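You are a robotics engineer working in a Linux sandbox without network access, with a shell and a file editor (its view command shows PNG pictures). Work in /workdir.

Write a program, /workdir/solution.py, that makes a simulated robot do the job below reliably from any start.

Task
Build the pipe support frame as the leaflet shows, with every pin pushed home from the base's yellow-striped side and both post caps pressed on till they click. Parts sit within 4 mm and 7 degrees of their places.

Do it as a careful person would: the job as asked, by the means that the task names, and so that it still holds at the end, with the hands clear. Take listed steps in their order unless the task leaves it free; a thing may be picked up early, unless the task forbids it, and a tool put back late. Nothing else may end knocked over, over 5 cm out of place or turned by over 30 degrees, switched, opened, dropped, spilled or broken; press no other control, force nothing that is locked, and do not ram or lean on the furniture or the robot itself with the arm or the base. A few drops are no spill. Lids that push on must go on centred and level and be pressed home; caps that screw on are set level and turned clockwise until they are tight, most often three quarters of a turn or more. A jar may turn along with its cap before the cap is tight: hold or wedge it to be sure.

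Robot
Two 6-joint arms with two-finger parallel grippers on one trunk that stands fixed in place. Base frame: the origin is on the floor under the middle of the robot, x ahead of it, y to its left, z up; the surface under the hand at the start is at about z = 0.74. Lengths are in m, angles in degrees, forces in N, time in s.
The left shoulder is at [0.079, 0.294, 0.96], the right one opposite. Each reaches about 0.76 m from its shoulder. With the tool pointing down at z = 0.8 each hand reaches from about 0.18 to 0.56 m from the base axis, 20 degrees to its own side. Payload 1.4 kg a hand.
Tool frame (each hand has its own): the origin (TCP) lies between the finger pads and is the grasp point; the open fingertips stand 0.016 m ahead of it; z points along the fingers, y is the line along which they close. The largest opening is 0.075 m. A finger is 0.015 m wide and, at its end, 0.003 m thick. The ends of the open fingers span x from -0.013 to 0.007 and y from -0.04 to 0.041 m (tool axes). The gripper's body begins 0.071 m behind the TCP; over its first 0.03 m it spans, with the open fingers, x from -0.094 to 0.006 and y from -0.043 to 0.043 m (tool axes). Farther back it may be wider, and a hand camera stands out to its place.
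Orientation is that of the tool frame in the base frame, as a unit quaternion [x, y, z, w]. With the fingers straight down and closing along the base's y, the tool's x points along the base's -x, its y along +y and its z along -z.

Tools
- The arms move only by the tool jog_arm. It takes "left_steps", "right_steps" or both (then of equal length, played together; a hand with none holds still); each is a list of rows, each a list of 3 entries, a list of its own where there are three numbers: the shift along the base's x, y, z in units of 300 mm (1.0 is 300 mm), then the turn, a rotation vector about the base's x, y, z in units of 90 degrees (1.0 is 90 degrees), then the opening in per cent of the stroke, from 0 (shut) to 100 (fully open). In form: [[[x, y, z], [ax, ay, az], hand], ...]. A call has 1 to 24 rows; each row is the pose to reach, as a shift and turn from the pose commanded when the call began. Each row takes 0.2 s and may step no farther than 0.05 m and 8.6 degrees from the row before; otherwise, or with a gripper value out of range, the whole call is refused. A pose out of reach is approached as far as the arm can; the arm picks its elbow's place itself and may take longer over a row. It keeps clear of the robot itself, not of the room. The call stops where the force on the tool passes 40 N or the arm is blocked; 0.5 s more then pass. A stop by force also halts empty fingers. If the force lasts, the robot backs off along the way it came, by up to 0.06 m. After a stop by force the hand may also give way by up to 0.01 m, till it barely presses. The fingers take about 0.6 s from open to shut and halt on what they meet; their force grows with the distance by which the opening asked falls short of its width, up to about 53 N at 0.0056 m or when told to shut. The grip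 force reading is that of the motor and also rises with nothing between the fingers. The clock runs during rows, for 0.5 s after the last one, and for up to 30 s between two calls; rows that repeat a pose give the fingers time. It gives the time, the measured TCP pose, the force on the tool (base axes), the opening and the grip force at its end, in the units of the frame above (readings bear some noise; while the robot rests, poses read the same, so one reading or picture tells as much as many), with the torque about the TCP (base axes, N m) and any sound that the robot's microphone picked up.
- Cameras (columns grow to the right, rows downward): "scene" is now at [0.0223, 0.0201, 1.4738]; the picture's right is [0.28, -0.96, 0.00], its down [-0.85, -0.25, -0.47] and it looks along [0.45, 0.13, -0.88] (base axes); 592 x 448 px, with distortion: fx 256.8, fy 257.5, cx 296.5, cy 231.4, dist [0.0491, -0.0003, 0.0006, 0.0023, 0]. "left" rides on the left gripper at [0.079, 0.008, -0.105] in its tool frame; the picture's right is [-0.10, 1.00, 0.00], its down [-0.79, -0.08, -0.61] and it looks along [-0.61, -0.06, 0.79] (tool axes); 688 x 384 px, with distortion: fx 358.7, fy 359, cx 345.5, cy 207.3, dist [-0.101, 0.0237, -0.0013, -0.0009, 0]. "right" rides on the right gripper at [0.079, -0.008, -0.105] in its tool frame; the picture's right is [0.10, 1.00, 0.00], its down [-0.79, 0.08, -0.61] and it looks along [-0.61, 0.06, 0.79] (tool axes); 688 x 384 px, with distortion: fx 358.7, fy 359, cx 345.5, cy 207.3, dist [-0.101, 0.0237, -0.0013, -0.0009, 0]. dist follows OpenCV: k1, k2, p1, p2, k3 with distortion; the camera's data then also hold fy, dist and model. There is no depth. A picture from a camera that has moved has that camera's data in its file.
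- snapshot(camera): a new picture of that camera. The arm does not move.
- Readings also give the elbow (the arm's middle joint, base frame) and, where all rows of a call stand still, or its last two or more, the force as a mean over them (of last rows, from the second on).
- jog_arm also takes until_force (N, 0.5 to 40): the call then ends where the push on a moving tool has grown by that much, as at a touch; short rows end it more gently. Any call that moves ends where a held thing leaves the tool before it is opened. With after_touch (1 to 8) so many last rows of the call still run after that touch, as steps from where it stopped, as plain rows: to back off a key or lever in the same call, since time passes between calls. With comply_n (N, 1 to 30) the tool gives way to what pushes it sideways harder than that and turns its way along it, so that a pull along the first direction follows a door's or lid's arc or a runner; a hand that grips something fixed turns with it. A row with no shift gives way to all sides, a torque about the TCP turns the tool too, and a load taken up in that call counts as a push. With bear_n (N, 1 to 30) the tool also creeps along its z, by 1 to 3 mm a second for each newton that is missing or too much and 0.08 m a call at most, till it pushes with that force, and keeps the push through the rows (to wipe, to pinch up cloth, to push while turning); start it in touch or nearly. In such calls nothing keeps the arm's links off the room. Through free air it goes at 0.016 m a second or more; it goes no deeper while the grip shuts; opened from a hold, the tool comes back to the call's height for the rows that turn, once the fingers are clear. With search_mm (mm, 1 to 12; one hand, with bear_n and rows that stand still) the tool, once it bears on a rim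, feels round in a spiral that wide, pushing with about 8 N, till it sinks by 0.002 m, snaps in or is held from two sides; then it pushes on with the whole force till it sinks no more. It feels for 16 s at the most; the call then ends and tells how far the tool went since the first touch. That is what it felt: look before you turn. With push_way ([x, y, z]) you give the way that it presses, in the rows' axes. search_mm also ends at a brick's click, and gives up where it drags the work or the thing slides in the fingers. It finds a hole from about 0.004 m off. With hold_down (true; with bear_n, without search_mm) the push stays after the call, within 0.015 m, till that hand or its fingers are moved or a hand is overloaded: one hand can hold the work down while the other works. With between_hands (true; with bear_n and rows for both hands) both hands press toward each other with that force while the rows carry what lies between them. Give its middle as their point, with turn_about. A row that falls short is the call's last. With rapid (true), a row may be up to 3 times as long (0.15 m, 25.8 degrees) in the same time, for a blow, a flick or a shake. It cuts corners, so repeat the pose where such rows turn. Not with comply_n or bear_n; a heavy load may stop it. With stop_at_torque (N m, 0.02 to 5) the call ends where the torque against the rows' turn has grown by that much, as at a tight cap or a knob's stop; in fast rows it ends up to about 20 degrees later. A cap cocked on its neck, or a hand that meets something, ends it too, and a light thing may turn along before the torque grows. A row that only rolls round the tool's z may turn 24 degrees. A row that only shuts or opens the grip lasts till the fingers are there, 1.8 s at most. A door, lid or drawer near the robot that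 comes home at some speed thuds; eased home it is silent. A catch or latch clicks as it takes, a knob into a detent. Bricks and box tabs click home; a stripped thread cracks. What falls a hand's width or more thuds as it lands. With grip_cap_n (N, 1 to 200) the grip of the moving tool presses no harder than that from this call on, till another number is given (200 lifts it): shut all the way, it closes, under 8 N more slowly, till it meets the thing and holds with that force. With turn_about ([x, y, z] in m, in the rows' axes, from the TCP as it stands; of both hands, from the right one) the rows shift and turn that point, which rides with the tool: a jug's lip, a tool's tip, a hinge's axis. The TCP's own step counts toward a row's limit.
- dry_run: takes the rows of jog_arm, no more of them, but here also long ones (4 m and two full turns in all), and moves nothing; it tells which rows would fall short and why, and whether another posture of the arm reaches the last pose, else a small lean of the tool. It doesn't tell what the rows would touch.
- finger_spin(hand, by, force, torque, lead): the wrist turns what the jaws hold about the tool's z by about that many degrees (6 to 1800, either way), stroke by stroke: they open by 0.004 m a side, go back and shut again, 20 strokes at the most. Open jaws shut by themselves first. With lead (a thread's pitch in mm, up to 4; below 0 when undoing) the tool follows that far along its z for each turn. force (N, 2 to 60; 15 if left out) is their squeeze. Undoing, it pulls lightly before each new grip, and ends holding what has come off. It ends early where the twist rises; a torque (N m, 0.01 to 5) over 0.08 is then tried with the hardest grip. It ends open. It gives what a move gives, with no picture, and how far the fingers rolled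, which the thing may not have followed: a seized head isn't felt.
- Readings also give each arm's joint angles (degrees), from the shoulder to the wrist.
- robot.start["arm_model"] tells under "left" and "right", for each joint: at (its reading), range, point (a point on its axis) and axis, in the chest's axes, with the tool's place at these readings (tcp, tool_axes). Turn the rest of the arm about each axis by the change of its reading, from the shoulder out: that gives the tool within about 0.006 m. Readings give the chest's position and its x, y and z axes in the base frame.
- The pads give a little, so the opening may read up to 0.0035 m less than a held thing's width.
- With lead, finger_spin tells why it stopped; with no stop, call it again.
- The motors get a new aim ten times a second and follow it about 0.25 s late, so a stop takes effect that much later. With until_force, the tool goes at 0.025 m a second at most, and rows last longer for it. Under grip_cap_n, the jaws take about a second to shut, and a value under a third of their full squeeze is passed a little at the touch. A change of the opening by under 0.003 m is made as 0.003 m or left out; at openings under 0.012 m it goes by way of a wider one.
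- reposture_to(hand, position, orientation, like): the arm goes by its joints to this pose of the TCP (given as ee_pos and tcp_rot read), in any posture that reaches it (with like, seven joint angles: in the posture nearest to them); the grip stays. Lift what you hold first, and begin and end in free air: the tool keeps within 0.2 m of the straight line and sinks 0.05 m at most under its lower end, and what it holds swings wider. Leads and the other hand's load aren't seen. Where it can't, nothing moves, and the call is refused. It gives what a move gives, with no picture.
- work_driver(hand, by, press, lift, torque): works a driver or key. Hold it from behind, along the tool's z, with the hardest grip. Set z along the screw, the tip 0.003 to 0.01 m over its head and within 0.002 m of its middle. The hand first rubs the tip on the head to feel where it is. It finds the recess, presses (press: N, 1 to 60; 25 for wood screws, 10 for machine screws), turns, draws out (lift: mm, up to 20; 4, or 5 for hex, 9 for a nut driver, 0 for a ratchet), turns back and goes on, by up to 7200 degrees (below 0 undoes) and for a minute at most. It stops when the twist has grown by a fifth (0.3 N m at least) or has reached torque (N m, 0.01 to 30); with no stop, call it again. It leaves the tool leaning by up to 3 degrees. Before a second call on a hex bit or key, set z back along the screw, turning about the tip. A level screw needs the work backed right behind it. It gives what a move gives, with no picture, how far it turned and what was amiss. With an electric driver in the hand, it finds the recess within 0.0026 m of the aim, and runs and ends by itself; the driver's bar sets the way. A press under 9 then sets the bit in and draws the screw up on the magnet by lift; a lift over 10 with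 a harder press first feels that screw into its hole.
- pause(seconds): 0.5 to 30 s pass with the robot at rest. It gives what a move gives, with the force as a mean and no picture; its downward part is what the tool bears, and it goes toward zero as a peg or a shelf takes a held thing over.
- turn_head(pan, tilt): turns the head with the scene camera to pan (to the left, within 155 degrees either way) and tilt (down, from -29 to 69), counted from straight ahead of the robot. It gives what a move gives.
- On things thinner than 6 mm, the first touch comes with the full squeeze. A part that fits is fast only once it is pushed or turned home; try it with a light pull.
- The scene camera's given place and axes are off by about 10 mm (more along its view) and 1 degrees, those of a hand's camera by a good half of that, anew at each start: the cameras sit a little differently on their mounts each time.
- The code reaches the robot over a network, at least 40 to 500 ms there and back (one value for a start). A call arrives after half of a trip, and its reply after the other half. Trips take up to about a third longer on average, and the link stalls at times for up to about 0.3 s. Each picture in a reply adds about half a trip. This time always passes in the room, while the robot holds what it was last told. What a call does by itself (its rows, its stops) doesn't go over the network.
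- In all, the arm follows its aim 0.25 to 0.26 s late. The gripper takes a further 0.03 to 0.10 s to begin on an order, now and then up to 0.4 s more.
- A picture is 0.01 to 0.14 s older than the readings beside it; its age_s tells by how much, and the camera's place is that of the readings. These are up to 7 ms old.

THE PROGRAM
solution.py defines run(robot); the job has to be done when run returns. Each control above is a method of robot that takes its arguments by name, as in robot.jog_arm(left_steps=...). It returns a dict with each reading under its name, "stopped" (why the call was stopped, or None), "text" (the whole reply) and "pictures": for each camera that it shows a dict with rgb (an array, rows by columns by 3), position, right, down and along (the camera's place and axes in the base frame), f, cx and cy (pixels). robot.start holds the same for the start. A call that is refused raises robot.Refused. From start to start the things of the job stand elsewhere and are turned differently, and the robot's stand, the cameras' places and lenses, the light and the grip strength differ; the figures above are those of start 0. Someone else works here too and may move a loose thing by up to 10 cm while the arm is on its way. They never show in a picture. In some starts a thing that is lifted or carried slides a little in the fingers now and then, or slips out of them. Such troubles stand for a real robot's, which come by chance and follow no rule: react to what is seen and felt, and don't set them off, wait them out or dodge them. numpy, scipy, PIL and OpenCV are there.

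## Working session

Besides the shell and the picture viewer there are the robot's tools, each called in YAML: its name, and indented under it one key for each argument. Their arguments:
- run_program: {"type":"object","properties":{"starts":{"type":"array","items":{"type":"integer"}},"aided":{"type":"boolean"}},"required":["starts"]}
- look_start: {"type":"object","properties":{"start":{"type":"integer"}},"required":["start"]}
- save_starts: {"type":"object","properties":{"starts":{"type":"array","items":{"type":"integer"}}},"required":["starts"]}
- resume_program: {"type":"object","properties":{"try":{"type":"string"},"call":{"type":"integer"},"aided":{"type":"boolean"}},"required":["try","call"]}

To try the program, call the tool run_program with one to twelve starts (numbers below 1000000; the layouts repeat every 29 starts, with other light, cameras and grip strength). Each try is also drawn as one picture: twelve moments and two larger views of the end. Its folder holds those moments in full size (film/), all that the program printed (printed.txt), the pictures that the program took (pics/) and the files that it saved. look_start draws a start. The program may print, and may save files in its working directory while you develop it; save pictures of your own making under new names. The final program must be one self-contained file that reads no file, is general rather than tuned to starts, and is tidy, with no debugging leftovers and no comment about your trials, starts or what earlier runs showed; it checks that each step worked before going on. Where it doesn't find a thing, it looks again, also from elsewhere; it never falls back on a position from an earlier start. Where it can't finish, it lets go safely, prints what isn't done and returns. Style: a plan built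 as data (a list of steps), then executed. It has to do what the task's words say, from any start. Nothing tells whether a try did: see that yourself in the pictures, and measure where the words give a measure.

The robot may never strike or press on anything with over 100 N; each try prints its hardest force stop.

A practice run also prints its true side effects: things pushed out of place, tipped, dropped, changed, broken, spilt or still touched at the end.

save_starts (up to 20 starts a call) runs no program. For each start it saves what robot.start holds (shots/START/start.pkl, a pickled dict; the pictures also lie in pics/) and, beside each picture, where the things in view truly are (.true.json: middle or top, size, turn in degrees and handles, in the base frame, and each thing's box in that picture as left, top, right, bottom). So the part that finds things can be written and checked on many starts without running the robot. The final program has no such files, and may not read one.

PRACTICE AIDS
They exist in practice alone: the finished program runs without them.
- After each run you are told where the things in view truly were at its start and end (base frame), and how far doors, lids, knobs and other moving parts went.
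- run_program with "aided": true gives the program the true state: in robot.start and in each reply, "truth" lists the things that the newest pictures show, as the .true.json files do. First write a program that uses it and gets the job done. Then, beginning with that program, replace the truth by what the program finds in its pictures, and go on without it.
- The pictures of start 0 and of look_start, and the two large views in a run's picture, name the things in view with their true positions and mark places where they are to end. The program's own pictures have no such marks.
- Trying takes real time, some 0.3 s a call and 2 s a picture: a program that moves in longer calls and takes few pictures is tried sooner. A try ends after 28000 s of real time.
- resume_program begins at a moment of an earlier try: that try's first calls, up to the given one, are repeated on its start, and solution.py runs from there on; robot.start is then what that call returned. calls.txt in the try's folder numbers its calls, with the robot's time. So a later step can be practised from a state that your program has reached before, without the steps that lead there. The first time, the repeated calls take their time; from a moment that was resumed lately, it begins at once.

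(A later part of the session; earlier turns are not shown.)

```bash
cd /workdir; cat src/62_find.py src/65_survey.py
```

```text
# ---------------------------------------------------------------- finding things by their colours

WOOD, GREY, RED, NEAR_RED, BLUE, AMBER, DARK, LIGHT, BRIGHT_LINE = range(9)
NOWHERE = np.zeros(3)


def ramp(values, low, high):
    return np.clip(2 * (values - low) / (high - low) - 1, -1, 1)


def colour_maps(picture, blur):
    """How much each pixel is of each colour, from -1 to 1, going by the colour of the table top."""
    red, green, blue = np.moveaxis(np.log(picture.smooth + 8), 2, 0)
    tan = (red - blue > 0.3) & (np.abs(red - green - 0.27) < 0.23) & (green > 3.9)
    if tan.mean() < 0.03:
        return np.zeros((9, *red.shape), np.float32)
    warm = (red - blue) / np.median((red - blue)[tan])
    pink, bright = red - green - warm * np.median((red - green)[tan]), green - np.median(green[tan])
    reds = ramp(cv2.GaussianBlur(pink, (0, 0), 0.6), 0.03, 0.12)
    small, large = (np.ones((2 * int(size * blur) + 1,) * 2) for size in (1, 7))
    maps = (np.minimum(ramp(warm, 0.4, 0.75), -reds),
            np.minimum(-ramp(warm, 0.35, 0.75), ramp(warm, -1.3, -0.6)),
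            cv2.dilate(reds, small),
            cv2.dilate(reds, large),
            -ramp(warm, -1.1, -0.4),
            np.minimum(ramp(warm, 0.95, 1.35), -reds),
            -ramp(bright, -0.8, 0.2),
            ramp(bright, -0.4, 0.5),
            ramp(cv2.dilate(cv2.morphologyEx(bright, cv2.MORPH_TOPHAT, large), small), 0.08, 0.3))
    return np.array([cv2.GaussianBlur(layer, (0, 0), blur / 2) for layer in maps])


class Marks:
    """Points of a thing (mm) at which a colour shows, or with a weight below 0, doesn't.

    A point counts where both of its normals face the camera.
    """

    def __init__(self, colour, weight, points, first=NOWHERE, second=NOWHERE):
        self.colour, self.weight, self.points = colour, weight, np.array(points, float) * MM
        self.normals = [np.broadcast_to(normal, self.points.shape) for normal in (first, second)]


def lattice(x, y, z):
    return list(itertools.product(x, y, z))


def halo(colour, weight, limits, margin, count=2):
    """Marks just outside a box's outline, from whichever side it is seen."""
    limits, rows = np.array(limits, float), []
    for a, b in itertools.permutations(range(3), 2):
        for up_a, up_b, share in itertools.product((0, 1), (0, 1), (np.arange(count) + 0.5) / count):
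            first, second = np.eye(3)[a] * (2 * up_a - 1), np.eye(3)[b] * (2 * up_b - 1)
            point = limits @ [1 - share, share]
            point[[a, b]] = limits[a, up_a], limits[b, up_b]
            rows.append((point + margin * (first + second), first, -second))
    return Marks(colour, weight, *map(np.array, zip(*rows)))


def post_rings():
    rows = [(apply(turn, (POST_HALF, dy, z + dz)), turn[:3, 0]) for turn in turns_about(EZ, 4) for z in RINGED_HOLES
            for dy, dz in ((-6.5, 0), (6.5, 0), (0, -6.5), (0, 6.5))]
    return Marks(RED, 3, *map(np.array, zip(*rows)))


MARKS = {
    "post": [Marks(NEAR_RED, 0.5, lattice([0], [0], RINGED_HOLES)), post_rings(),
             Marks(RED, -1, lattice([0], [0], (15, 30, 100, 170, 180))),
             Marks(GREY, 1, [(x, y, POST_LENGTH) for x in (-13.5, 0, 13.5) for y in (-13.5, 0, 13.5)]),
             Marks(DARK, 0.5, lattice((-10, 10), (-10, 10), [3])), halo(WOOD, 0.5, square(0, POST_HALF, 0, POST_LENGTH), 6)],
    "leaflet": [Marks(GREY, 1, lattice([0], (-195, 0, 195), (12, 70))),
                Marks(LIGHT, 1, lattice([0], np.arange(-200, 201, 50), (8, 140, 270))),
                Marks(WOOD, 1, lattice([-12], np.arange(-200, 201, 40), [-5])),
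                Marks(WOOD, 1, lattice([0], (-225, 225), (10, 35, 60)))],
    "base": [Marks(GREY, 1, lattice((-125, 0, 125), (-42, 42), [PLATE])),
             Marks(GREY, 1, lattice(np.linspace(-133, 133, 7), (-48, 0, 48), [PLATE])),
             halo(GREY, -2, ((-140, 140), (-55, 55), (0, PLATE)), 7, 4),
             Marks(DARK, 0.5, lattice((-POST_X, POST_X), (-8, 8), (30, 50))),
             Marks(BRIGHT_LINE, 0.7, lattice(np.arange(-30, 31, 4), (-44, -38), [PLATE])),
             Marks(BRIGHT_LINE, -0.7, lattice(np.arange(-30, 31, 4), (44, 38), [PLATE]))],
    "bar": [Marks(GREY, 1, lattice((-70, -25, 25, 70), [0], [BAR_HEIGHT])),
            Marks(GREY, 1, lattice((-65, -35, -15, 15, 35, 65), (-9, 9), [BAR_HEIGHT])),
            Marks(GREY, 1, lattice((-118, -100, -82, 82, 100, 118), (-18, 18), [BAR_HEIGHT])
                  + lattice((-118, 118), [0], [BAR_HEIGHT])),
            halo(GREY, -2, ((-120, 120), (-17, 17), (0, BAR_HEIGHT)), 7, 4),
            Marks(DARK, 0.5, lattice((-POST_X, POST_X), (-5, 5), [22]))],
    "rack": [Marks(RED, 3, lattice((-35, -25), (-52, 0, 52), [23])), Marks(RED, -1, lattice([-30], (-78, -26, 26, 78), [23])),
             Marks(GREY, 2, lattice((-10, 5, 30), (-52, 0, 52), [23])), Marks(WOOD, 1, lattice((0, 30), (-26, 26), [5]))],
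    "holder": [Marks(AMBER, 2, lattice((-9, 9), (-9, 9), (15, 33))), Marks(DARK, 2, lattice((-9, 9), (-9, 9), (15, 33))),
               halo(DARK, -2, square(0, 21, 5, 36), 6), Marks(BRIGHT_LINE, 1, lattice((-28, 28), (-28, 28), [5.5]))],
    "cradle": [Marks(BLUE, 2, lattice((-15, 15), (-13, 13), (14, 22))), halo(BLUE, -1, ((-22, 22), (-19.5, 19.5), (0, 30)), 4)],
    "cap": [Marks(GREY, 2, lattice((-13, 13), (-13, 13), (12, 20))), halo(GREY, -2, square(0, 18, CAP_PLUG - 3, CAP_HEIGHT), 5),
            Marks(DARK, 1, lattice((-13, 13), (-13, 13), (10, 16)))],
    "pin": [Marks(RED, 2, lattice((-37, -23), (-3, 3), [0])), halo(RED, -1, ((-PIN_TIP, PIN_HEAD), (-8, 8), (-8, 8)), 6),
            Marks(GREY, 2, lattice(np.arange(-12, 37, 6), [0], [0])),
            Marks(BRIGHT_LINE, 1, lattice(np.arange(-12, 37, 6), [0], [0]))],
}


class Sighting:
    """A picture as colours, with what is known to stand at each pixel and how far off."""

    def __init__(self, bench, picture):
        self.bench, self.picture = bench, picture
        width, height = picture.size
        self.rays = picture.rays(np.mgrid[:height, :width][::-1].reshape(2, -1).T).reshape(height, width, 3)
        self.camera = self.depths = self.owners = None
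        self.redraw()
        self.maps = colour_maps(picture, max(0.7, 1.5 * MM * picture.focal[0] / (self.camera[2, 3] - TABLE + 0.05)))

    def redraw(self):
        bench, arm = self.bench, self.picture.arm
        self.camera = bench.eye(self.picture).mean
        self.depths, self.owners = np.full(self.rays.shape[:2], np.inf), np.zeros(self.rays.shape[:2], int)
        screens = bench.screens(arm) + ([(arm.tool, hand_solids(round(arm.width)), MM)] if arm else [])
        for owner, (place, solids, margin) in enumerate(screens):
            local = inverse(place) @ self.camera
            for solid in solids if solids is not SHAPES["rack"].solids else ():
                corners = apply(inverse(local), solid.corners)
                pixels = self.picture.project(corners)
                low, high = np.maximum([pixels.min(axis=0) - 12, pixels.max(axis=0) + 12], 0).astype(int)
                window = np.s_[low[1]:high[1], low[0]:high[0]] if corners[:, 2].min() > 0.02 else np.s_[:, :]
                rays = self.rays[window]
                if rays.size and corners[:, 2].max() > 0:
                    depths = 2 * solid.entry(local[:3, 3], apply(local, 2 * rays.reshape(-1, 3)), margin + 2 * MM)
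                    depths = depths.reshape(rays.shape[:2])
                    self.owners[window][depths < self.depths[window]] = owner
                    self.depths[window] = np.minimum(self.depths[window], depths)

    def read(self, thing, marks, turn, spots):
        """For a thing turned so and standing at each of the spots: how some marks agree, and the share that shows."""
        eye = (self.camera[:3, 3] - spots - turn[:3, 3]) @ turn[:3, :3]
        facing = np.all([unit(eye) @ normal.T >= 0.15 * normal.any(axis=1) for normal in marks.normals], axis=0)
        points = (apply(turn, marks.points) - self.camera[:3, 3]) @ self.camera[:3, :3] + (spots @ self.camera[:3, :3])[:, None]
        pixels = np.rint(self.picture.project(points)).astype(int)
        inside = np.clip(pixels, 0, self.picture.size - 1)
        at = inside[..., 1], inside[..., 0]
        free = self.depths[at] > (points[..., 2] if marks.colour in (RED, NEAR_RED, BLUE) else 9)
        if thing in self.bench.things:
            free |= self.owners[at] == self.bench.things.index(thing)
        shows = facing & free & (inside == pixels).all(axis=2) & (points[..., 2] > 0.02)
        count = np.maximum(facing.sum(axis=1), 1)
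        return (self.maps[marks.colour][at] * shows).sum(axis=1) / count * marks.weight, shows.sum(axis=1) / count

    def rate(self, thing, place):
        """How well the colours that show agree with a thing at place (-1 to 1), and the share of it that shows."""
        weights = np.abs([marks.weight for marks in MARKS[thing.kind]])
        scores, shares = np.hstack([self.read(thing, marks, place, np.zeros((1, 3))) for marks in MARKS[thing.kind]])
        return scores.sum() / max(shares @ weights, 1e-6), min(shares[0], shares @ weights / weights.sum())

    def likely_places(self, thing, turns, spots):
        """Unlike places whose colours suit a thing, the best first, among some turns at some spots."""
        found, (key, *others) = [], MARKS[thing.kind]
        seen = self.picture.project(apply(inverse(self.camera), spots))
        spots = spots[((seen > -30) & (seen < self.picture.size + 30)).all(axis=1)]
        for turn in turns:
            scores = self.read(thing, key, turn, spots)[0]
            live = np.flatnonzero(scores > 0.2 * key.weight)
            scores = scores[live] + sum(self.read(thing, marks, turn, spots[live])[0] for marks in others)
            found += [(scores[i], turn, spots[live[i]]) for i in np.argsort(-scores)[:40]]
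        places, total = [], sum(abs(marks.weight) for marks in MARKS[thing.kind])
        for score, turn, spot in sorted(found, key=lambda entry: -entry[0])[:1500]:
            place = pose(spot) @ turn
            if score > 0.15 * total and all(np.abs(apply(place - other, thing.shape.skin)).max() > 0.012 for other in places):
                places.append(place)
                yield place


# ---------------------------------------------------------------- knowing where everything is

COUNTS = {"rack": 2, "post": 2, "leaflet": 1, "base": 1, "bar": 2, "holder": 2, "cradle": 2, "cap": 2, "pin": 6}
ORDER = "rack", "pin", "leaflet", "base", "post", "bar", "holder", "cradle", "cap", "pin"
LANDMARKS = "base", "rack", "bar"
HEAD_VIEWS = (0, 58), (12, 62), (-12, 55)
GRID = 4 * MM
CLOSE = 0.48
JOB_MARGIN = 0.23
LOW_THINGS = np.eye(4), np.array([((0, 1), (-1, 1), (TABLE, TABLE + 0.04))])


@dataclass
class Lie:
    """Some ways in which a kind of thing may lie: rests, yaws, how coarsely to look, and how far it may tip (degrees)."""
    rests: list
    yaws: range
    stride: int = 1
    tip: float = 0.05

    def turns(self):
        return [spin(EZ, yaw) @ rest for rest in self.rests for yaw in self.yaws]

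    def doubt(self, mm):
        return spread((mm, mm, 0.3 + self.tip), (self.tip, self.tip, self.yaws.step))


@dataclass
class Find:
    worth: float
    lie: Lie
    place: np.ndarray
    found: Fit
    sure: bool


def leaning_post(degrees):
    height = POST_LENGTH / 2 * abs(np.sin(degrees * DEG)) + POST_HALF * np.cos(degrees * DEG)
    return shift(z=height * MM) @ spin(EY, 90 - degrees) @ shift(z=-POST_LENGTH / 2 * MM)


def leaning_pin(degrees):
    return shift(z=(PIN_TIP * abs(np.sin(degrees * DEG)) + (2 if degrees > 0 else 8)) * MM) @ spin(EY, degrees)


LIES = {
    "rack": [Lie([np.eye(4)], range(-3, 4, 3))],
    "post": [Lie(RESTS["post"][:1], range(0, 90, 13)),
             Lie([leaning_post(degrees) for degrees in (0, -15, 15, -30, 30, 45)], range(0, 360, 8), 1, 8)],
    "leaflet": [Lie([spin(EY, LEAFLET_LEAN)], range(-24, 25, 3), 2, 0.5)],
    "base": [Lie([np.eye(4)], range(0, 360, 5), 2)],
    "bar": [Lie([rest], range(0, 180, 4), 1) for rest in RESTS["bar"]],
    "holder": [Lie([np.eye(4)], range(-3, 4, 3))],
    "cradle": [Lie(RESTS["cradle"][:1], range(0, 180, 15)), Lie(RESTS["cradle"][1:], range(0, 360, 15))],
    "cap": [Lie(RESTS["cap"][:1], range(0, 90, 15)), Lie(RESTS["cap"][1:2], range(0, 90, 15)),
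            Lie(RESTS["cap"][2:], range(0, 360, 15), 1, 5)],
    "pin": [Lie([RESTS["pin"][0], *map(leaning_pin, (-15, -30, 20))], range(0, 360, 10), 1, 6)],
}
IN_RACK = Lie([np.eye(4)], range(0, 1, 3), 1, 1)


class Surveyor:
    def __init__(self, bench):
        self.bench, self.belief = bench, bench.belief
        self.head_views, self.vacated = itertools.cycle(HEAD_VIEWS), []
        self.grid = np.stack(np.meshgrid(np.arange(0.12, 0.85, GRID), np.arange(-0.8, 0.8, GRID), TABLE, indexing="ij"), -1)[:, :, 0]

    def map_table(self, sighting):
        """Takes the table top to be the hull of its wood, and the job to end a little beyond its racks."""
        wood = sighting.read(None, Marks(WOOD, 1, [NOWHERE]), np.eye(4), self.grid.reshape(-1, 3))[0] > 0.5
        wood = cv2.morphologyEx(wood.reshape(self.grid.shape[:2]).astype(np.uint8), cv2.MORPH_OPEN, np.ones((5, 5)))
        count, labels = cv2.connectedComponents(wood)
        if count < 2:
            raise Setback("the table isn't to be seen")
        self.bench.table_edges = ConvexHull(self.grid[labels == 1 + np.bincount(labels.flat)[1:].argmax(), :2]).equations

    def fence_off(self):
        """Keeps the hands off the other job, which lies beyond the left rack."""
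        end = max(self.bench.place(rack)[1, 3] for rack in self.bench.of_kind("rack")) + JOB_MARGIN
        self.bench.table_edges = np.vstack([self.bench.table_edges, (0, 1, 0.04 - end)])
        self.bench.keep_out = [(np.eye(4), np.array([((0, 1), (end, 1), (TABLE, TABLE + 0.06)),
                                                     ((0.35, 1), (end + 0.15, 1), (TABLE, TABLE + 0.3))]))]

    def candidates(self, sighting, thing):
        """For each way in which the thing may lie, the likeliest first: that way, and the places that its colours suit."""
        if thing.kind == "pin":
            seats = [self.bench.place(rack) @ seat for rack in self.bench.of_kind("rack") for seat in RACK_SEATS]
            yield IN_RACK, [seat for seat in seats if np.prod(sighting.rate(thing, seat)) > 0.1]
            if len(self.bench.of_kind("post")) < COUNTS["post"]:
                return
        others = [other for other in self.bench.things if other is not thing and other.kind in ("base", "bar", "holder", thing.kind)]
        others += self.bench.of_kind("rack") if thing.kind == "holder" else []
        obstacles = Obstacles([(shift(z=-2.5 * MM) @ place, bulk) for place, bulk in self.bench.bodies(others)])
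        for lie in LIES[thing.kind]:
            spots = self.grid[::lie.stride, ::lie.stride].reshape(-1, 3)
            places = sighting.likely_places(thing, lie.turns(), spots[self.bench.table_room(spots) > -0.03])
            apart = (place for place in places if obstacles.room([(place[None], 0.85 * thing.shape.skin, 0)])[0] > -2 * MM)
            yield lie, itertools.islice(apart, 6)

    def appraise(self, sighting, thing, lie, place):
        """Fits a thing near a place that its colours suit; gives None if the picture doesn't bear it out."""
        bench, picture, camera = self.bench, sighting.picture, sighting.camera
        sight = place[:3, 3] - camera[:3, 3]
        cov = lie.doubt(3 * lie.stride) + block_diag(np.outer(sight, sight) / 80 ** 2, spread(0, (0.7, 0.7, 0))[3:, 3:])
        bench.screen_off(picture, camera, bench.screens(picture.arm, [thing]), place, thing.shape, 20)
        shape = FULL_RACK if thing.kind == "rack" else thing.shape
        found = fit(picture, shape, inverse(camera) @ place, in_axes(place, cov))
        score, share = sighting.rate(thing, camera @ found.place)
        close = bool(picture.arm) and np.linalg.norm(sight) < CLOSE
        needed = SUPPORT[thing.kind] * (1 if picture.arm else 0 if lie is IN_RACK else 0.9)
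        reversed_base = thing.kind == "base" and sighting.rate(thing, camera @ found.place @ spin(EZ, 180))[0] > score - 0.05
        if share > 0.4 and score > 0.3 and found.support >= needed and found.points > 40 and not reversed_base:
            return Find(found.worth + 0.5 * score + 0.3 * share, lie, place, found, close and share > 0.6)

    def search(self, sighting, thing):
        """Puts a thing where a picture shows it best; gives whether it does show it."""
        best, known = None, thing in self.bench.things and thing.kind != "leaflet"
        for lie, places in self.candidates(sighting, thing):
            finds = filter(None, (self.appraise(sighting, thing, lie, place) for place in places))
            find = max((find for find in finds if find.sure or not known), key=lambda find: find.worth, default=None)
            if find and (not best or find.worth > best.worth + (0.12 if find.sure else 0.25)):
                best = find
            if best and (best.worth > 1.3 or lie is IN_RACK):
                break
        if best:
            self.bench.put(thing, None, best.place, in_axes(best.place, best.lie.doubt(30)))
            guess = self.bench.eye(sighting.picture).inverse() @ self.bench.guess(thing)
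            self.belief.learn(guess, best.found, FIT_FLOOR if best.sure else spread(2, 1.5))
            thing.credit = int(best.sure or thing.kind in ("rack", "leaflet"))
            sighting.redraw()
        return bool(best)

    def review(self, sighting, thing):
        """Checks a thing against a picture. One that isn't sure is found afresh from close by, or given up."""
        place = self.bench.place(thing)
        score, share = sighting.rate(thing, place)
        if share > 0.7 and score < 0.1:
            thing.credit = min(thing.credit, 0) - 1
        close = sighting.picture.arm and np.linalg.norm((sighting.camera - place)[:3, 3]) < CLOSE
        if share > 0.7 and thing.credit < 1 and (close or thing.kind == "leaflet") and not self.search(sighting, thing):
            thing.credit -= 1
            if thing.credit < -2:
                self.vacated.append(place[:3, 3])
                self.bench.lose(thing)
                sighting.redraw()

    def scan(self, sighting, kinds=ORDER):
        """Checks the things of some kinds against a picture, and looks in it for those that are missing."""
        for kind in kinds:
            for thing in self.bench.of_kind(kind):
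                if thing.parent is None and (kind not in ("rack", "holder") or thing.credit < 1):
                    self.review(sighting, thing)
            while sum(thing.credit >= 0 for thing in self.bench.of_kind(kind)) < COUNTS[kind]:
                if not self.search(sighting, Thing(kind)):
                    break
            if sum(thing.credit > 0 for thing in self.bench.of_kind(kind)) >= COUNTS[kind]:
                for thing in self.bench.of_kind(kind):
                    if thing.credit < 1:
                        self.bench.lose(thing)
                        sighting.redraw()

    def overview(self):
        pan, tilt = next(self.head_views)
        self.bench.robot.turn_head(pan=pan, tilt=tilt)
        return Sighting(self.bench, self.bench.snap())

    def first_look(self):
        """Takes both hands up and aside, and finds what the scene camera can."""
        for arm in self.bench.arms:
            if not arm.parked:
                arm.glide(shift(z=max(0, 0.99 - arm.tool[2, 3])) @ arm.tool)
                arm.swing(arm.solve(arm.parking))
        sighting = self.overview()
        self.map_table(sighting)
        self.scan(sighting, ["rack"])
        if self.bench.of_kind("rack"):
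            self.fence_off()
        self.scan(sighting)
        for kind in ("rack", "base", "leaflet"):
            if len(self.bench.of_kind(kind)) < COUNTS[kind]:
                raise Setback(f"a {kind} isn't to be seen")

    def calibrate(self):
        """Lets each hand's camera look at the bench from unlike postures, which shows the flaws of its arm."""
        bench = self.bench
        base = bench.of_kind("base")[0]
        for arm in bench.arms:
            bench.other(arm).park()
            rack = max(bench.of_kind("rack"), key=lambda thing: arm.side * bench.place(thing)[1, 3])
            visited, seen = [], 0
            for target in (base, base, rack, base, rack, base):
                tools = bench.viewpoints(arm, bench.place(target)[:3, 3], (0.3, 0.38), [LOW_THINGS])
                joints = arm.solve(tools)
                if visited:
                    novelty = np.linalg.norm(joints[:, None] - visited, axis=2).min(axis=1)
                else:
                    novelty = -np.linalg.norm(joints - arm.joints, axis=1)
                if len(tools):
                    arm.travel(tools[novelty.argmax()], [LOW_THINGS])
                visited.append(arm.joints)
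                picture = bench.snap(arm)
                if len(visited) < 3:
                    bench.measure_hand(picture)
                if bench.measure(picture, target):
                    seen += 1
                    for thing in bench.things:
                        if thing is not target and thing.kind in LANDMARKS:
                            bench.measure(picture, thing)
            if seen < 3:
                raise Setback(f"the {arm.name} hand's camera doesn't find the base")
        bench.caution = 1

    def peer_at(self, shape, place):
        """Scans a hand's picture from where as much as can be of a shape at place would show."""
        bench, point = self.bench, apply(place, shape.skin.mean(axis=0))
        there = [thing for thing in bench.things if thing.shape is shape and gap(bench.place(thing), place)[0] < MM]
        views = []
        for arm in bench.arms:
            picture, screens = bench.lenses[arm.name], bench.screens(arm, there)
            tools = bench.viewpoints(arm, point, (0.27, 0.33), [LOW_THINGS]) if arm.side * point[1] > -0.1 else []
            for tool in tools:
                camera = tool @ self.belief.means[arm, "camera"]
                bench.screen_off(picture, camera, screens, place, shape)
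                share = Outline(picture, shape, inverse(camera) @ place).share
                views.append((share - 0.3 * gap(tool, arm.tool)[0] + 0.15 * bench.rng.random(), arm, tool))
        if views:
            _, arm, tool = max(views, key=lambda view: view[0])
            bench.other(arm).park()
            arm.opening = STROKE
            arm.travel(tool, [LOW_THINGS])
            picture = bench.snap(arm)
            for thing in bench.things:
                if thing.credit > 0 and thing.kind != "leaflet":
                    bench.measure(picture, thing)
            self.scan(Sighting(bench, picture), [kind for kind in ORDER if kind != "leaflet"])

    def look_closer(self):
        """Looks at each thing that isn't sure from close by, and then all over the table while a part is missing."""
        bench = self.bench
        sweep = self.grid[33::45, ::55].reshape(-1, 3)
        sweep = sorted(sweep[bench.table_room(sweep) > -0.03], key=lambda point: point[1])
        tries = Counter()
        for _ in range(40):
            unsure = [thing for thing in bench.things if thing.credit < 1 and tries[thing] < 4]
            if unsure:
                hand = min(bench.arms, key=lambda arm: arm.parked).tool
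                thing = min(unsure, key=lambda thing: gap(bench.place(thing), hand)[0])
                tries[thing] += 1
                self.peer_at(thing.shape, bench.place(thing))
            elif sweep and any(len(bench.of_kind(kind)) < COUNTS[kind] for kind in (*GRIPS, "holder")):
                self.peer_at(SHAPES["cap"], pose((self.vacated or sweep).pop()))
            else:
                break
        self.vacated = []

    def look_round(self):
        self.scan(self.overview())
        self.look_closer()
```

```bash
cd /workdir; cat src/55_bench.py src/85_plan.py; cat tools/svlog.py tools/rp.py tools/tail.py
```

```text
# ---------------------------------------------------------------- the bench: things, arms and cameras

FIT_FLOOR = spread(0.3, 0.1)
SUPPORT = {"base": 0.5, "post": 0.5, "bar": 0.5, "pin": 0.5, "cradle": 0.55, "cap": 0.55, "rack": 0.4, "holder": 0.4,
           "leaflet": 0.5}


def size_of(cov):
    """How far off, in m, a point some 2 cm from a pose's origin may be."""
    return np.sqrt(np.diag(cov) @ [1, 1, 1, 4e-4, 4e-4, 4e-4] / 3)


class Thing:
    """A thing on the bench. The belief holds its pose in its parent's axes: an arm's, the base's, or the room's.

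    Its credit is 1 once it has been seen from close by, and falls below 0 when it is missed.
    """

    def __init__(self, kind):
        self.kind, self.shape, self.parent, self.credit = kind, SHAPES[kind], None, 0

    @property
    def loose(self):
        return self.parent is None and self.kind in GRIPS


class Bench:
    def __init__(self, robot):
        self.robot, self.belief, self.rng = robot, Belief(), np.random.default_rng(0)
        self.things, self.keep_out, self.caution, self.clicked = [], [], 1.6, False
        self.arms = [Arm(self, "left", 1), Arm(self, "right", -1)]
        self.lenses, self.table_edges = {}, None
        self.belief.set("scene", np.eye(4), spread((6, 6, 11), 0.9))
        for arm in self.arms:
            arm.take_in(robot.start)
            arm.command = arm.joints
            near_enough = Fit(arm.reading, np.diag([1 / 0.007 ** 2] * 3 + [0] * 3))
            self.belief.learn(arm.guess(), near_enough, FIT_FLOOR)

    def other(self, arm):
        return self.arms[arm is self.arms[0]]

    def of_kind(self, kind):
        return [thing for thing in self.things if thing.kind == kind]

    def guess(self, thing):
        if isinstance(thing, Arm):
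            return thing.guess()
        return self.guess(thing.parent) @ self.belief[thing] if thing.parent else self.belief[thing]

    def place(self, thing):
        if isinstance(thing, Arm):
            return thing.tool
        return self.place(thing.parent) @ self.belief.means[thing] if thing.parent else self.belief.means[thing]

    def put(self, thing, parent, place, cov):
        """From now on the thing stands at place in its parent's axes."""
        for arm in self.arms:
            arm.load = thing if arm is parent else None if arm.load is thing else arm.load
        thing.parent = parent
        self.belief.set(thing, place, cov)
        if thing not in self.things:
            self.things.append(thing)
        return thing

    def lose(self, thing):
        """Forgets a thing that is no longer where it was."""
        self.put(thing, None, np.eye(4), spread(0, 0))
        self.things.remove(thing)

    def bodies(self, things):
        return [(self.place(thing), thing.shape.bulk) for thing in things]

    def obstacles(self, arm=None, but=(), more=(), arms=True):
        """All that the arm has to keep clear of, but for some things, and with more bodies."""
        bodies = self.bodies(thing for thing in self.things if thing not in but and (not arm or thing.parent is not arm))
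        others = self.other(arm).bodies() if arm and arms else []
        return Obstacles([(np.eye(4), ROOM), *self.keep_out, *bodies, *others, *more])

    def table_room(self, points):
        """How far inside the job's part of the table top some points lie."""
        return -(points[..., :2] @ self.table_edges[:, :2].T + self.table_edges[:, 2]).max(axis=-1)

    def gap_to_fixtures(self, thing, places):
        """The least room between a thing at some places and all that is not to be moved."""
        fixtures = self.bodies(other for other in self.things if other.parent is None and not other.loose and other is not thing)
        return Obstacles(self.keep_out + fixtures).room([(places.reshape(-1, 4, 4), thing.shape.skin, 0)]).min()

    def loose_in(self, bodies):
        """The loose parts that lie in or close by some boxes."""
        obstacles = Obstacles(bodies)
        return [part for part in self.things
                if part.loose and obstacles.room([(self.place(part)[None], part.shape.skin, 0)])[0] < 0.012]

    def jog(self, paths, touching=False):
        """Leads arms through equally long runs of postures. Unless they are touching, their trims follow their lag."""
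        for first in range(0, len(next(iter(paths.values()))), 22):
            pieces = {arm: path[first:first + 22] for arm, path in paths.items()}
            reply = self.robot.jog_arm(**{arm.name + "_steps": arm.rows(piece) for arm, piece in pieces.items()})
            self.clicked |= any(sound in str(reply.get("heard")) for sound in ("snap", "click"))
            for arm in self.arms:
                arm.take_in(reply)
            for arm, piece in pieces.items():
                arm.command = piece[-1] + arm.trim
                if reply["stopped"] or any(key.startswith(arm.name + " hand out of reach") for key in reply):
                    arm.take_in(self.robot.pause(seconds=0.5))
                    arm.command, arm.trim = arm.joints, np.zeros(6)
                elif not touching:
                    arm.trim = np.clip(arm.command - arm.joints, -FREE_LAG, FREE_LAG)
            if reply["stopped"]:
                raise Setback(reply["stopped"])
        return reply

    # ------------------------------------------------------------ seeing

    def snap(self, arm=None):
        """A picture by a hand's camera, or by the scene camera."""
        name = arm.name if arm else "scene"
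        picture = self.lenses[name] = Picture(self.robot.snapshot(camera=name)["pictures"][name], arm)
        return picture

    def eye(self, picture):
        return picture.arm.camera() if picture.arm else self.belief.fixed(picture.given) @ self.belief["scene"]

    def screens(self, arm, but=()):
        """What may stand between the arm's camera and a thing, other than its own hand."""
        found = [(self.place(thing), thing.shape.solids, 0.8 * MM) for thing in self.things if thing not in but]
        for other in self.arms:
            if other is not arm:
                limbs = other.bodies()[1:]
                found.append((other.tool, hand_solids(round(other.width)), 3 * MM))
                found += [(place, [Solid(list(itertools.product(*bulk[0])))], 0) for place, bulk in limbs]
        return found + [(np.eye(4), [STAND], 3 * MM)]

    def screen_off(self, picture, camera, screens, place, shape, slack=0.0):
        """Tells the picture which of the screens may hide a shape at place from a camera."""
        back = inverse(camera)
        picture.blockers = []
        if picture.arm:
            hand = inverse(self.belief.means[picture.arm, "camera"])
            picture.blockers.append((hand, hand_solids(round(picture.arm.width)), 1.2 * MM))
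        target = apply(back @ place, shape.skin)
        seen = picture.project(target)
        low, high, far = seen.min(axis=0) - 8 - slack, seen.max(axis=0) + 8 + slack, target[:, 2].max()
        for where, solids, margin in screens:
            corners = apply(back @ where, np.vstack([solid.corners for solid in solids]))
            pixels = picture.project(corners)
            if corners[:, 2].min() < far and corners[:, 2].max() > 0 and (
                    corners[:, 2].min() < 0.02 or ((pixels.max(axis=0) > low) & (pixels.min(axis=0) < high)).all()):
                picture.blockers.append((back @ where, solids, margin))

    def match(self, picture, thing, slack=0):
        """Fits a thing in a picture; slack is the covariance of a move that it may have made."""
        eye = self.eye(picture)
        guess = eye.inverse() @ self.guess(thing)
        self.screen_off(picture, eye.mean, self.screens(picture.arm, [thing]), self.place(thing), thing.shape, 40)
        return fit(picture, thing.shape, guess.mean, self.belief.doubt(guess) + FIT_FLOOR + slack)

    def measure(self, picture, thing):
        """Refines a thing's pose from a picture. Gives None if too little of it is in view, else whether it is there."""
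        found = self.match(picture, thing)
        if found.points < 12:
            return None
        if found.support < SUPPORT[thing.kind] or found.surprise > 30:
            return False
        self.belief.learn(self.eye(picture).inverse() @ self.guess(thing), found, FIT_FLOOR)
        return True

    def follow(self, pictures, thing, slack):
        """Looks whether a thing has made a move of covariance slack, and if so takes that over. Gives whether it has."""
        means, start = self.belief.means, self.belief.means[thing]
        options = [start @ inverse(self.place(thing)) @ self.eye(picture).mean @ self.match(picture, thing, slack).place
                   for picture in pictures]
        scores = []
        for option in (start, *options):
            means[thing] = option
            fits = [self.match(picture, thing, slack / 100) for picture in pictures]
            scores.append(np.mean([found.support * found.points / (found.points + 10) for found in fits]))
        best = int(np.argmax(scores[1:]))
        moved = scores[1 + best] > max(scores[0] + 0.08, SUPPORT[thing.kind] - 0.05)
        means[thing] = options[best] if moved else start
        if moved:
            self.belief.loosen(thing, slack / 10)
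        return moved

    def measure_hand(self, picture):
        """Learns from the fingers in a picture how the camera sits on the hand."""
        arm = picture.arm
        guess, picture.blockers = self.belief[arm, "camera"].inverse(), []
        found = fit(picture, hand_shape(round(arm.width)), guess.mean, self.belief.doubt(guess) + FIT_FLOOR, 4)
        if found.support > 0.5:
            self.belief.learn(guess, found, spread((0.7, 0.3, 1.2), 0.3))

    def look(self, arm, thing, slack, landmarks=()):
        """Takes a picture and measures a thing that may have moved by slack; gives whether it was seen."""
        picture = self.snap(arm)
        for landmark in landmarks:
            self.measure(picture, landmark)
        self.follow([picture], thing, slack)
        return bool(self.measure(picture, thing))

    def viewpoints(self, arm, point, distances, more=()):
        """Tool poses, free to take, from which the arm's camera has a point in the part that the fingers leave open."""
        mount = self.belief.means[arm, "camera"]
        yaws = np.arange(-100, 101, 25) - 25 * arm.side + self.rng.uniform(-12, 12)
        tools = np.array([pose(point) @ tool_turn(yaw, pitch) @ pose(-apply(mount, unit([0, -0.22, 1]) * distance))
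                          for yaw in yaws for pitch in (-15, 0, 15, 30, 45) for distance in distances])
        margin = self.caution * 0.018
        cost = arm.rate(tools[:, None], self.obstacles(arm, more=more), least=margin, ample=margin + 0.01, laden=True)
        return tools[np.isfinite(cost)]

    def best_view(self, arm, point, things, wanted, more=()):
        """The tool pose from which a look at the things leaves least doubt about the wanted guesses."""
        tools = self.viewpoints(arm, point, (0.17, 0.23, 0.31), more)
        tools = tools[self.rng.permutation(len(tools))[:36]]
        picture, mount = self.lenses[arm.name], self.belief.means[arm, "camera"]
        guesses = [self.guess(thing) for thing in things]
        screens = [self.screens(arm, [thing]) for thing in things]
        here, best = arm.joints, (np.inf, None)
        for tool, joints in zip(tools, arm.solve(tools)):
            arm.joints = joints
            eye = arm.camera().inverse()
            arm.joints = here
            slopes, noises = [], []
            for thing, guess, screen in zip(things, guesses, screens):
                self.screen_off(picture, tool @ mount, screen, guess.mean, thing.shape)
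                outline = Outline(picture, thing.shape, (eye @ guess).mean)
                if len(outline.at) >= 20:
                    jacobian = outline.jacobian()
                    slopes.append((eye @ guess).slope)
                    noises.append(np.linalg.inv((jacobian.T * outline.weight) @ jacobian + np.eye(6)) + FIT_FLOOR)
            if slopes:
                left = [self.belief.doubt_after(guess, np.vstack(slopes), block_diag(*noises)) for guess in wanted]
                score = max(map(size_of, left)) * (1 + 0.3 * np.linalg.norm((joints - here) * LEVERS))
                best = min(best, (score, tool), key=lambda pair: pair[0])
        return best[1]


# ---------------------------------------------------------------- the plan

@dataclass
class Step:
    name: str
    action: object
    tries: int = 5


def make_plan(builder, surveyor):
    return [Step("find the parts", surveyor.first_look),
            Step("calibrate the arms", surveyor.calibrate),
            Step("look at each part from close by", surveyor.look_closer),
            Step("set the base up with its striped side to the robot", builder.set_up_base, 8),
            *(Step(f"fit the {slot.name}", partial(builder.mount, slot)) for slot in builder.slots),
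            *(Step(f"check the {slot.name}", partial(builder.mount, slot)) for slot in builder.slots
              if slot.kind in ("pin", "cradle")),
            Step("clear the hands", builder.let_go)]


def attempt(step, recover, setbacks):
    """Carries a step out, starting afresh after each setback; gives whether it is done."""
    for count in range(step.tries):
        try:
            if count:
                recover()
            step.action()
            return True
        except setbacks as why:
            print(f"{step.name}: {why}")
    return False


def run(robot):
    bench = Bench(robot)
    builder, surveyor = Builder(bench, leaflet_slots()), Surveyor(bench)
    plan, setbacks = make_plan(builder, surveyor), (Setback, robot.Refused)

    def recover():
        builder.let_go()
        surveyor.look_round()

    for index, step in enumerate(plan):
        if not attempt(step, recover, setbacks):
            attempt(Step("let go", builder.let_go, 3), lambda: None, setbacks)
            print("Not done: " + "; ".join(step.name for step in plan[index:]))
            return
    print("The frame is built.")
# dev: trace of the survey; report against the truth when aided
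_rate=Sighting.rate; RATED=[0,0]
def rate(self,thing,place):
    r=_rate(self,thing,place); RATED[:]=r; return r
Sighting.rate=rate
_fit=fit; LASTFIT=[None]
def fit(*a,**k):
    LASTFIT[0]=_fit(*a,**k); return LASTFIT[0]
_appraise=Surveyor.appraise; TRIED=[]
def appraise(self,s,thing,lie,place):
    r=_appraise(self,s,thing,lie,place); f=LASTFIT[0]
    TRIED.append((f.worth+.5*RATED[0]+.3*RATED[1],f'{xyz(place)} y{heading(place):.0f} t{np.degrees(np.arccos(place[2,2].clip(-1,1))):.0f} n{f.points} sup {f.support:.2f} sur {f.surprise:.0f} col {RATED[0]:.2f} sh {RATED[1]:.2f} {"ok" if r else "no"}'))
    return r
Surveyor.appraise=appraise
_search=Surveyor.search
def search(self,s,thing):
    TRIED.clear(); old=thing in self.bench.things; r=_search(self,s,thing)
    if r or old or TRIED: note('  search',s.picture.call+1,thing.kind,'old' if old else 'new','FOUND c%d'%thing.credit if r else 'none',' | '.join(t for _,t in sorted(TRIED,reverse=True)[:2]))
    return r
Surveyor.search=search
_review=Surveyor.review
def review(self,s,thing):
    c=thing.credit; P=self.bench.place(thing); _review(self,s,thing)
    if thing.credit<c: note('  review',thing.kind,xyz(P),c,'->',thing.credit,np.round(_rate(s,thing,P),2))
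Surveyor.review=review
traced(Surveyor,'peer_at',lambda s,sh,p:f'{[k for k,v in SHAPES.items() if v is sh][0]} {xyz(p)}')
def report(bench):
    T=[]
    for n,k,r in CALLS[::-1]:
        for t in r.get('truth',[]):
            if t['name'] in KIND and not any(u['name']==t['name'] and np.linalg.norm(np.subtract(u['centre'],t['centre']))<.015 for u in T): T.append(t)
    if not T: return
    out=[]; used=set(); mid=lambda th:apply(bench.place(th),EZ*MID[th.kind])
    off=np.median([min((t['centre']-mid(th) for t in T if KIND[t['name']]==th.kind),key=np.linalg.norm,default=np.zeros(3)) for th in bench.things if th.kind in MID],axis=0)
    for th in bench.things:
        if th.kind in MID:
            P=bench.place(th); c=mid(th)+off; d,i=min([(np.linalg.norm(t['centre']-c),i) for i,t in enumerate(T) if KIND[t['name']]==th.kind],default=(9,0))
            if d>.03: out.append(f'FALSE {th.kind} {c.round(2).tolist()}'); continue
            used.add(i); per={'base':360,'post':90,'bar':180,'cradle':180,'cap':90,'pin':360}[th.kind]
            dy=wrap(heading(P)-90*(th.kind=='pin')-T[i]['yaw'],per); tilt=np.degrees(np.arccos(P[2,0 if th.kind=='pin' else 2].clip(-1,1)))
            if d>.006 or abs(dy)>4 or abs(tilt-T[i]['tilt'])>4: out.append(f'{th.kind} d{d/MM:.0f} y{dy:.0f} t{tilt:.0f}/{T[i]["tilt"]}')
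    out+=[f'MISS {KIND[t["name"]]} {np.round(t["centre"],2).tolist()}' for i,t in enumerate(T) if i not in used]
    out+=[f'{k}:{len(bench.of_kind(k))}' for k in COUNTS if len(bench.of_kind(k))!=COUNTS[k]]+[f'unsure {t.kind}' for t in bench.things if t.credit<1]
    R=[bench.place(t)[:2,3] for t in bench.of_kind('rack')]
    out+=[f'FALSE holder {xyz(bench.place(h))}' for h in bench.of_kind('holder') if min(np.linalg.norm(np.abs(bench.place(h)[:2,3]-r)-[.13,.066]) for r in R)>.006]
    _print('survey',(off/MM).round(0),sum(n=='snapshot' for n,_,_ in CALLS),'pics','; '.join(out)); note('survey',out)
# replays the survey on the logged pictures of runs: rp.py RUN,RUN [-v kinds]; appraisals go to /tmp/app_RUN.pkl
import sys,glob,pickle,time
for _f in sorted(glob.glob('/workdir/src/[0-8]*.py'))+['/workdir/tools/tail.py','/workdir/tools/svlog.py']: exec(compile(open(_f).read(),_f,'exec'))
class Fake:
    def turn_head(s,**k): pass
    def snapshot(s,camera): CALLS.append(('snapshot',{},s.r)); return s.r
def replay(run,verbose=(),limit=30):
    L=pickle.load(open(f'/workdir/runs/{run}/log.pkl','rb'))['calls']; CALLS.clear(); NOTES.clear(); BENCH.clear(); FITS.clear()
    shots=[]; last=None
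    for n,k,r in L:
        if 'left_ee_pos' in r:
            last=r
            if min(r['left_width'],r['right_width'])<.05: break
        if n=='snapshot': shots.append((k['camera'],last,r))
    scenes=[s for s in shots[:4] if s[0]=='scene']; hands=[s for s in shots if s[0]!='scene'][:limit]
    F=Fake(); F.start,F.r=scenes[-1][1:]; bench=Bench(F); sv=Surveyor(bench); APP=[]
    for a in bench.arms: a.parking=a.tool
    inner=Surveyor.appraise
    def ap(s,thing,lie,place):
        r=inner(sv,s,thing,lie,place); f=LASTFIT[0]; _rate_=_rate(s,thing,s.camera@f.place)
        APP.append(dict(run=run,pic=len(CALLS),kind=thing.kind,hand=bool(s.picture.arm),lie=([i for i,l in enumerate(LIES[thing.kind]) if l is lie]+[-1])[0],place=s.camera@f.place,dist=np.linalg.norm(f.place[:3,3]),sup=f.support,n=f.points,sur=f.surprise,col=_rate_[0],share=_rate_[1],ok=bool(r)))
        return r
    sv.appraise=ap; t0=time.time()
    try: sv.first_look()
    except Setback as e: _print(run,e)
    first=[(t.kind,t.credit) for t in bench.things]
    _print(run,'scene',end=' '); report(bench)
    for i,(cam,rd,r) in enumerate(hands):
        arm=bench.arms[cam=='right']; F.r=r
        for a in bench.arms: a.take_in(rd)
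        p=bench.snap(arm)
        if i<12:
            if i%6<2: bench.measure_hand(p)
            target=bench.of_kind('base')[0] if i%6 not in(2,4) else max(bench.of_kind('rack'),key=lambda t:arm.side*bench.place(t)[1,3])
            if bench.measure(p,target):
                for t in bench.things:
                    if t is not target and t.kind in LANDMARKS: bench.measure(p,t)
        if i>=12 or i%6>=4:
            for t in bench.things:
                if i>=12 and t.credit>0 and t.kind!='leaflet': bench.measure(p,t)
            sv.scan(Sighting(bench,p),[k for k in ORDER if k!='leaflet'])
    _print(f'   end {time.time()-t0:.0f}s',end=' '); report(bench)
    T=[t for _,_,r in shots for t in r.get('truth',[]) if t['name'] in KIND]
    for a in APP:
        if a['kind'] in MID: a['d']=min(np.linalg.norm(t['centre']-apply(a['place'],EZ*MID[a['kind']])) for t in T if KIND[t['name']]==a['kind'])
    pickle.dump(APP,open(f'/tmp/app_{run}.pkl','wb')); open(f'/tmp/notes_{run}.txt','w').write('\n'.join(NOTES))
    for l in NOTES:
        if ('search' in l or 'review' in l) and any(' '+k+' ' in l for k in verbose): _print(l[:200])
if __name__=='__main__':
    for run in sys.argv[1].split(','): replay(run,sys.argv[2:])


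# ---- development only
import pickle, time, traceback, zlib
np.set_printoptions(precision=2, suppress=True, linewidth=200)
KIND={'frame base':'base','frame post':'post','frame crossbar':'bar','frame pin':'pin','pipe cradle':'cradle','post cap':'cap'}
CALLS=[]; NOTES=[]; FITS=[]; BENCH=[]; EYES={}
def note(*a): NOTES.append(f'[{len(CALLS)}] '+' '.join(str(x) for x in a))
class Logged:
    def __init__(s,robot): s.robot=robot; s.start=robot.start; s.Refused=robot.Refused
    def __getattr__(s,name):
        def call(**kw):
            r=getattr(s.robot,name)(**kw); CALLS.append((name,kw,r))
            extra=[l for l in r['text'].split('\n') if any(w in l for w in ('heard','stopped','reach','thud','left the'))and not l.startswith('stops so far')]
            if extra: note('!!',extra)
            if name=='snapshot' and 'truth' in r and BENCH: compare(r['truth'])
            return r
        return call
def true_pose(t):
    k=KIND[t['name']]; h={'pin':0,'base':.0285,'post':.095,'bar':.015,'cradle':.015,'cap':.0115}[k]
    P=pose(t['centre'])@spin(EZ,t['yaw'])
    if k=='pin': return P@spin(EZ,90)@spin(EY,t['tilt']-90)
    return P@spin(EX,t['tilt'])@shift(z=-h)
MID={'pin':0,'base':.0285,'post':.095,'bar':.015,'cradle':.015,'cap':.0115}
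LAST={}
def compare(T):
    b=BENCH[0]
    for arm in b.arms:
        if arm.load:
            P=b.place(arm.load)@shift(z=MID[arm.load.kind]); c=[t for t in T if KIND.get(t['name'])==arm.load.kind]
            if c:
                t=min(c,key=lambda t:np.linalg.norm(t['centre']-P[:3,3]))
                ax=P[:3,0 if arm.load.kind=='pin' else 2]
                note('     truth-belief',arm.load.kind,((t['centre']-P[:3,3])/MM).round(0),'tilt',t['tilt'],round(np.degrees(np.arccos(ax[2])),1),'yaw',t['yaw'],round(heading(P)-90*(arm.load.kind=='pin'),1))
def mmdeg(s): return np.r_[s[:3]/MM,s[3:]/DEG].round(1)
_match=Bench.match
def match(self,picture,thing,slack=0):
    eye=self.eye(picture); prior=(eye.inverse()@self.guess(thing)).mean
    f=_match(self,picture,thing,slack); EYES[picture.call]=eye.mean
    if f.points>=12:
        FITS.append(dict(call=picture.call,kind=thing.kind,prior=prior,place=f.place,support=f.support,points=f.points,surprise=f.surprise,wide=np.ndim(slack)>0,held=isinstance(thing.parent,Arm),eye=picture.arm and picture.arm.name,blockers=[(p,[x.corners for x in so],m) for p,so,m in picture.blockers]))
        if not np.ndim(slack): note('   fit',picture.call+1,picture.arm and picture.arm.name,thing.kind,'held' if isinstance(thing.parent,Arm) else '',f'n{f.points} sup {f.support:.2f} sur {f.surprise:.1f}',mmdeg(step_between(prior,f.place)))
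    return f
Bench.match=match
_snap=Bench.snap
def snap(self,arm=None):
    p=_snap(self,arm); p.call=len(CALLS)-1; return p
Bench.snap=snap
_follow=Bench.follow
def follow(self,pictures,thing,slack):
    a=self.belief.means[thing]; m=_follow(self,pictures,thing,slack)
    if m: note('  MOVED',thing.kind,mmdeg(step_between(a,self.belief.means[thing])))
    return m
Bench.follow=follow
def traced(cls,name,show=lambda *a:'',after=None):
    old=getattr(cls,name)
    def new(self,*a,**k):
        if show: note(name,show(self,*a))
        r=old(self,*a,**k)
        if after: note(' ',name,'->',after(self,r,*a))
        return r
    setattr(cls,name,new)
xyz=lambda g:g[:3,3].round(3).tolist()
traced(Arm,'travel',lambda s,g,*a:f'{s.name} {xyz(g)}')
traced(Arm,'probe',None,lambda s,r,g,w,*a:f'short {r/MM:.1f} side {(np.cross((g-s.tool)[:3,3],w)/MM).round(1)}')
traced(Arm,'lean',None,lambda s,r,t,p,f:f'{np.linalg.norm(f):.0f} N read {r[s.name+"_wrist_force"]} off {mmdeg(step_between(t,s.tool))}')
traced(Handler,'take',lambda s,g:f'{g.arm.name} {g.part.kind} cost {g.cost:.1f} hold {g.hold} {(GRIPS[g.part.kind].holds[g.hold]@pose(PAD))[:3,3]*1000} lean {np.degrees(np.arccos(-GRIPS[g.part.kind].holds[g.hold][2,2])):.0f} twin {g.twin} cant {g.cant} way {g.way}')
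traced(Handler,'set_down',lambda s,a,p:f'{a.load.kind} {xyz(p)}')
traced(Builder,'mount',lambda s,sl:'======== '+sl.name)
traced(Builder,'inspect',None,lambda s,r,sl:f'{sl.name} {np.round(r,1)}')
traced(Builder,'doubts_at_mouth',None,lambda s,r,*a:np.round(np.array(r)/MM,2))
traced(Builder,'ease',None,lambda s,r,p:f'{xyz(p)} {heading(p):.0f} {r:.1f}')
traced(Mover,'haul',lambda s,h:f'======== {xyz(h.path[0])} {heading(h.path[0]):.0f} to {xyz(h.path[-1])} {heading(h.path[-1]):.0f}',lambda s,r,h:f'{xyz(s.bench.place(s.base))} {heading(s.bench.place(s.base)):.1f}')
traced(Mover,'felt',None,lambda s,r,h:r.round(3).tolist())
_print=print
SAID=[]
def print(*a):
    note('PRINT',*a); t=' '.join(map(str,a)).replace(' up with its striped side to the robot','')[:85]
    if (t not in SAID and len(SAID)<6) or t.startswith(('Not','The')): _print(f'[{len(CALLS)}]',t)
    SAID.append(t)
_init=Bench.__init__
def init(self,robot): _init(self,robot); BENCH.append(self)
Bench.__init__=init
def dump():
    for n,k,r in CALLS:
        for p in r.get('pictures',{}).values():
            if n!='snapshot': p.pop('rgb',None)
    pickle.dump(dict(calls=CALLS,fits=FITS,eyes=EYES),open('log.pkl','wb')); open('notes.txt','w').write('\n'.join(NOTES)+'\n')
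_run=run
def run(robot):
    t0=time.process_time()
    try: _run(Logged(robot))
    except Exception: note(traceback.format_exc()); _print(traceback.format_exc()[-600:])
    finally: _print('cpu',round(time.process_time()-t0),'calls',len(CALLS)); dump()
BUILDER=[]; DUMPS=[0]
_binit=Builder.__init__
def binit(self,*a): _binit(self,*a); BUILDER.append(self)
Builder.__init__=binit
class _P(pickle.Pickler):
    def persistent_id(s,o):
        if isinstance(o,Shape): return ([k for k,v in SHAPES.items() if v is o]+[None])[0] and 'S:'+[k for k,v in SHAPES.items() if v is o][0]
        if isinstance(o,Logged): return 'robot'
        if isinstance(o,type) and o.__name__ in globals() and globals()[o.__name__] is o and o.__module__==Arm.__module__: return 'C:'+o.__name__
        if type(o).__name__=='function' and o.__name__=='<lambda>': return 'lambda'
_sinit=Setback.__init__
def sinit(self,*a):
    Exception.__init__(self,*a)
    if DUMPS[0]<8 and BUILDER:
        import sys
        DUMPS[0]+=1; loc={k:v for k,v in sys._getframe(1).f_locals.items() if not callable(v)}
        try: _P(open(f'state_{len(CALLS)}.pkl','wb')).dump((BUILDER[0],loc))
        except Exception as e: note('dump failed',e)
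Setback.__init__=sinit
```

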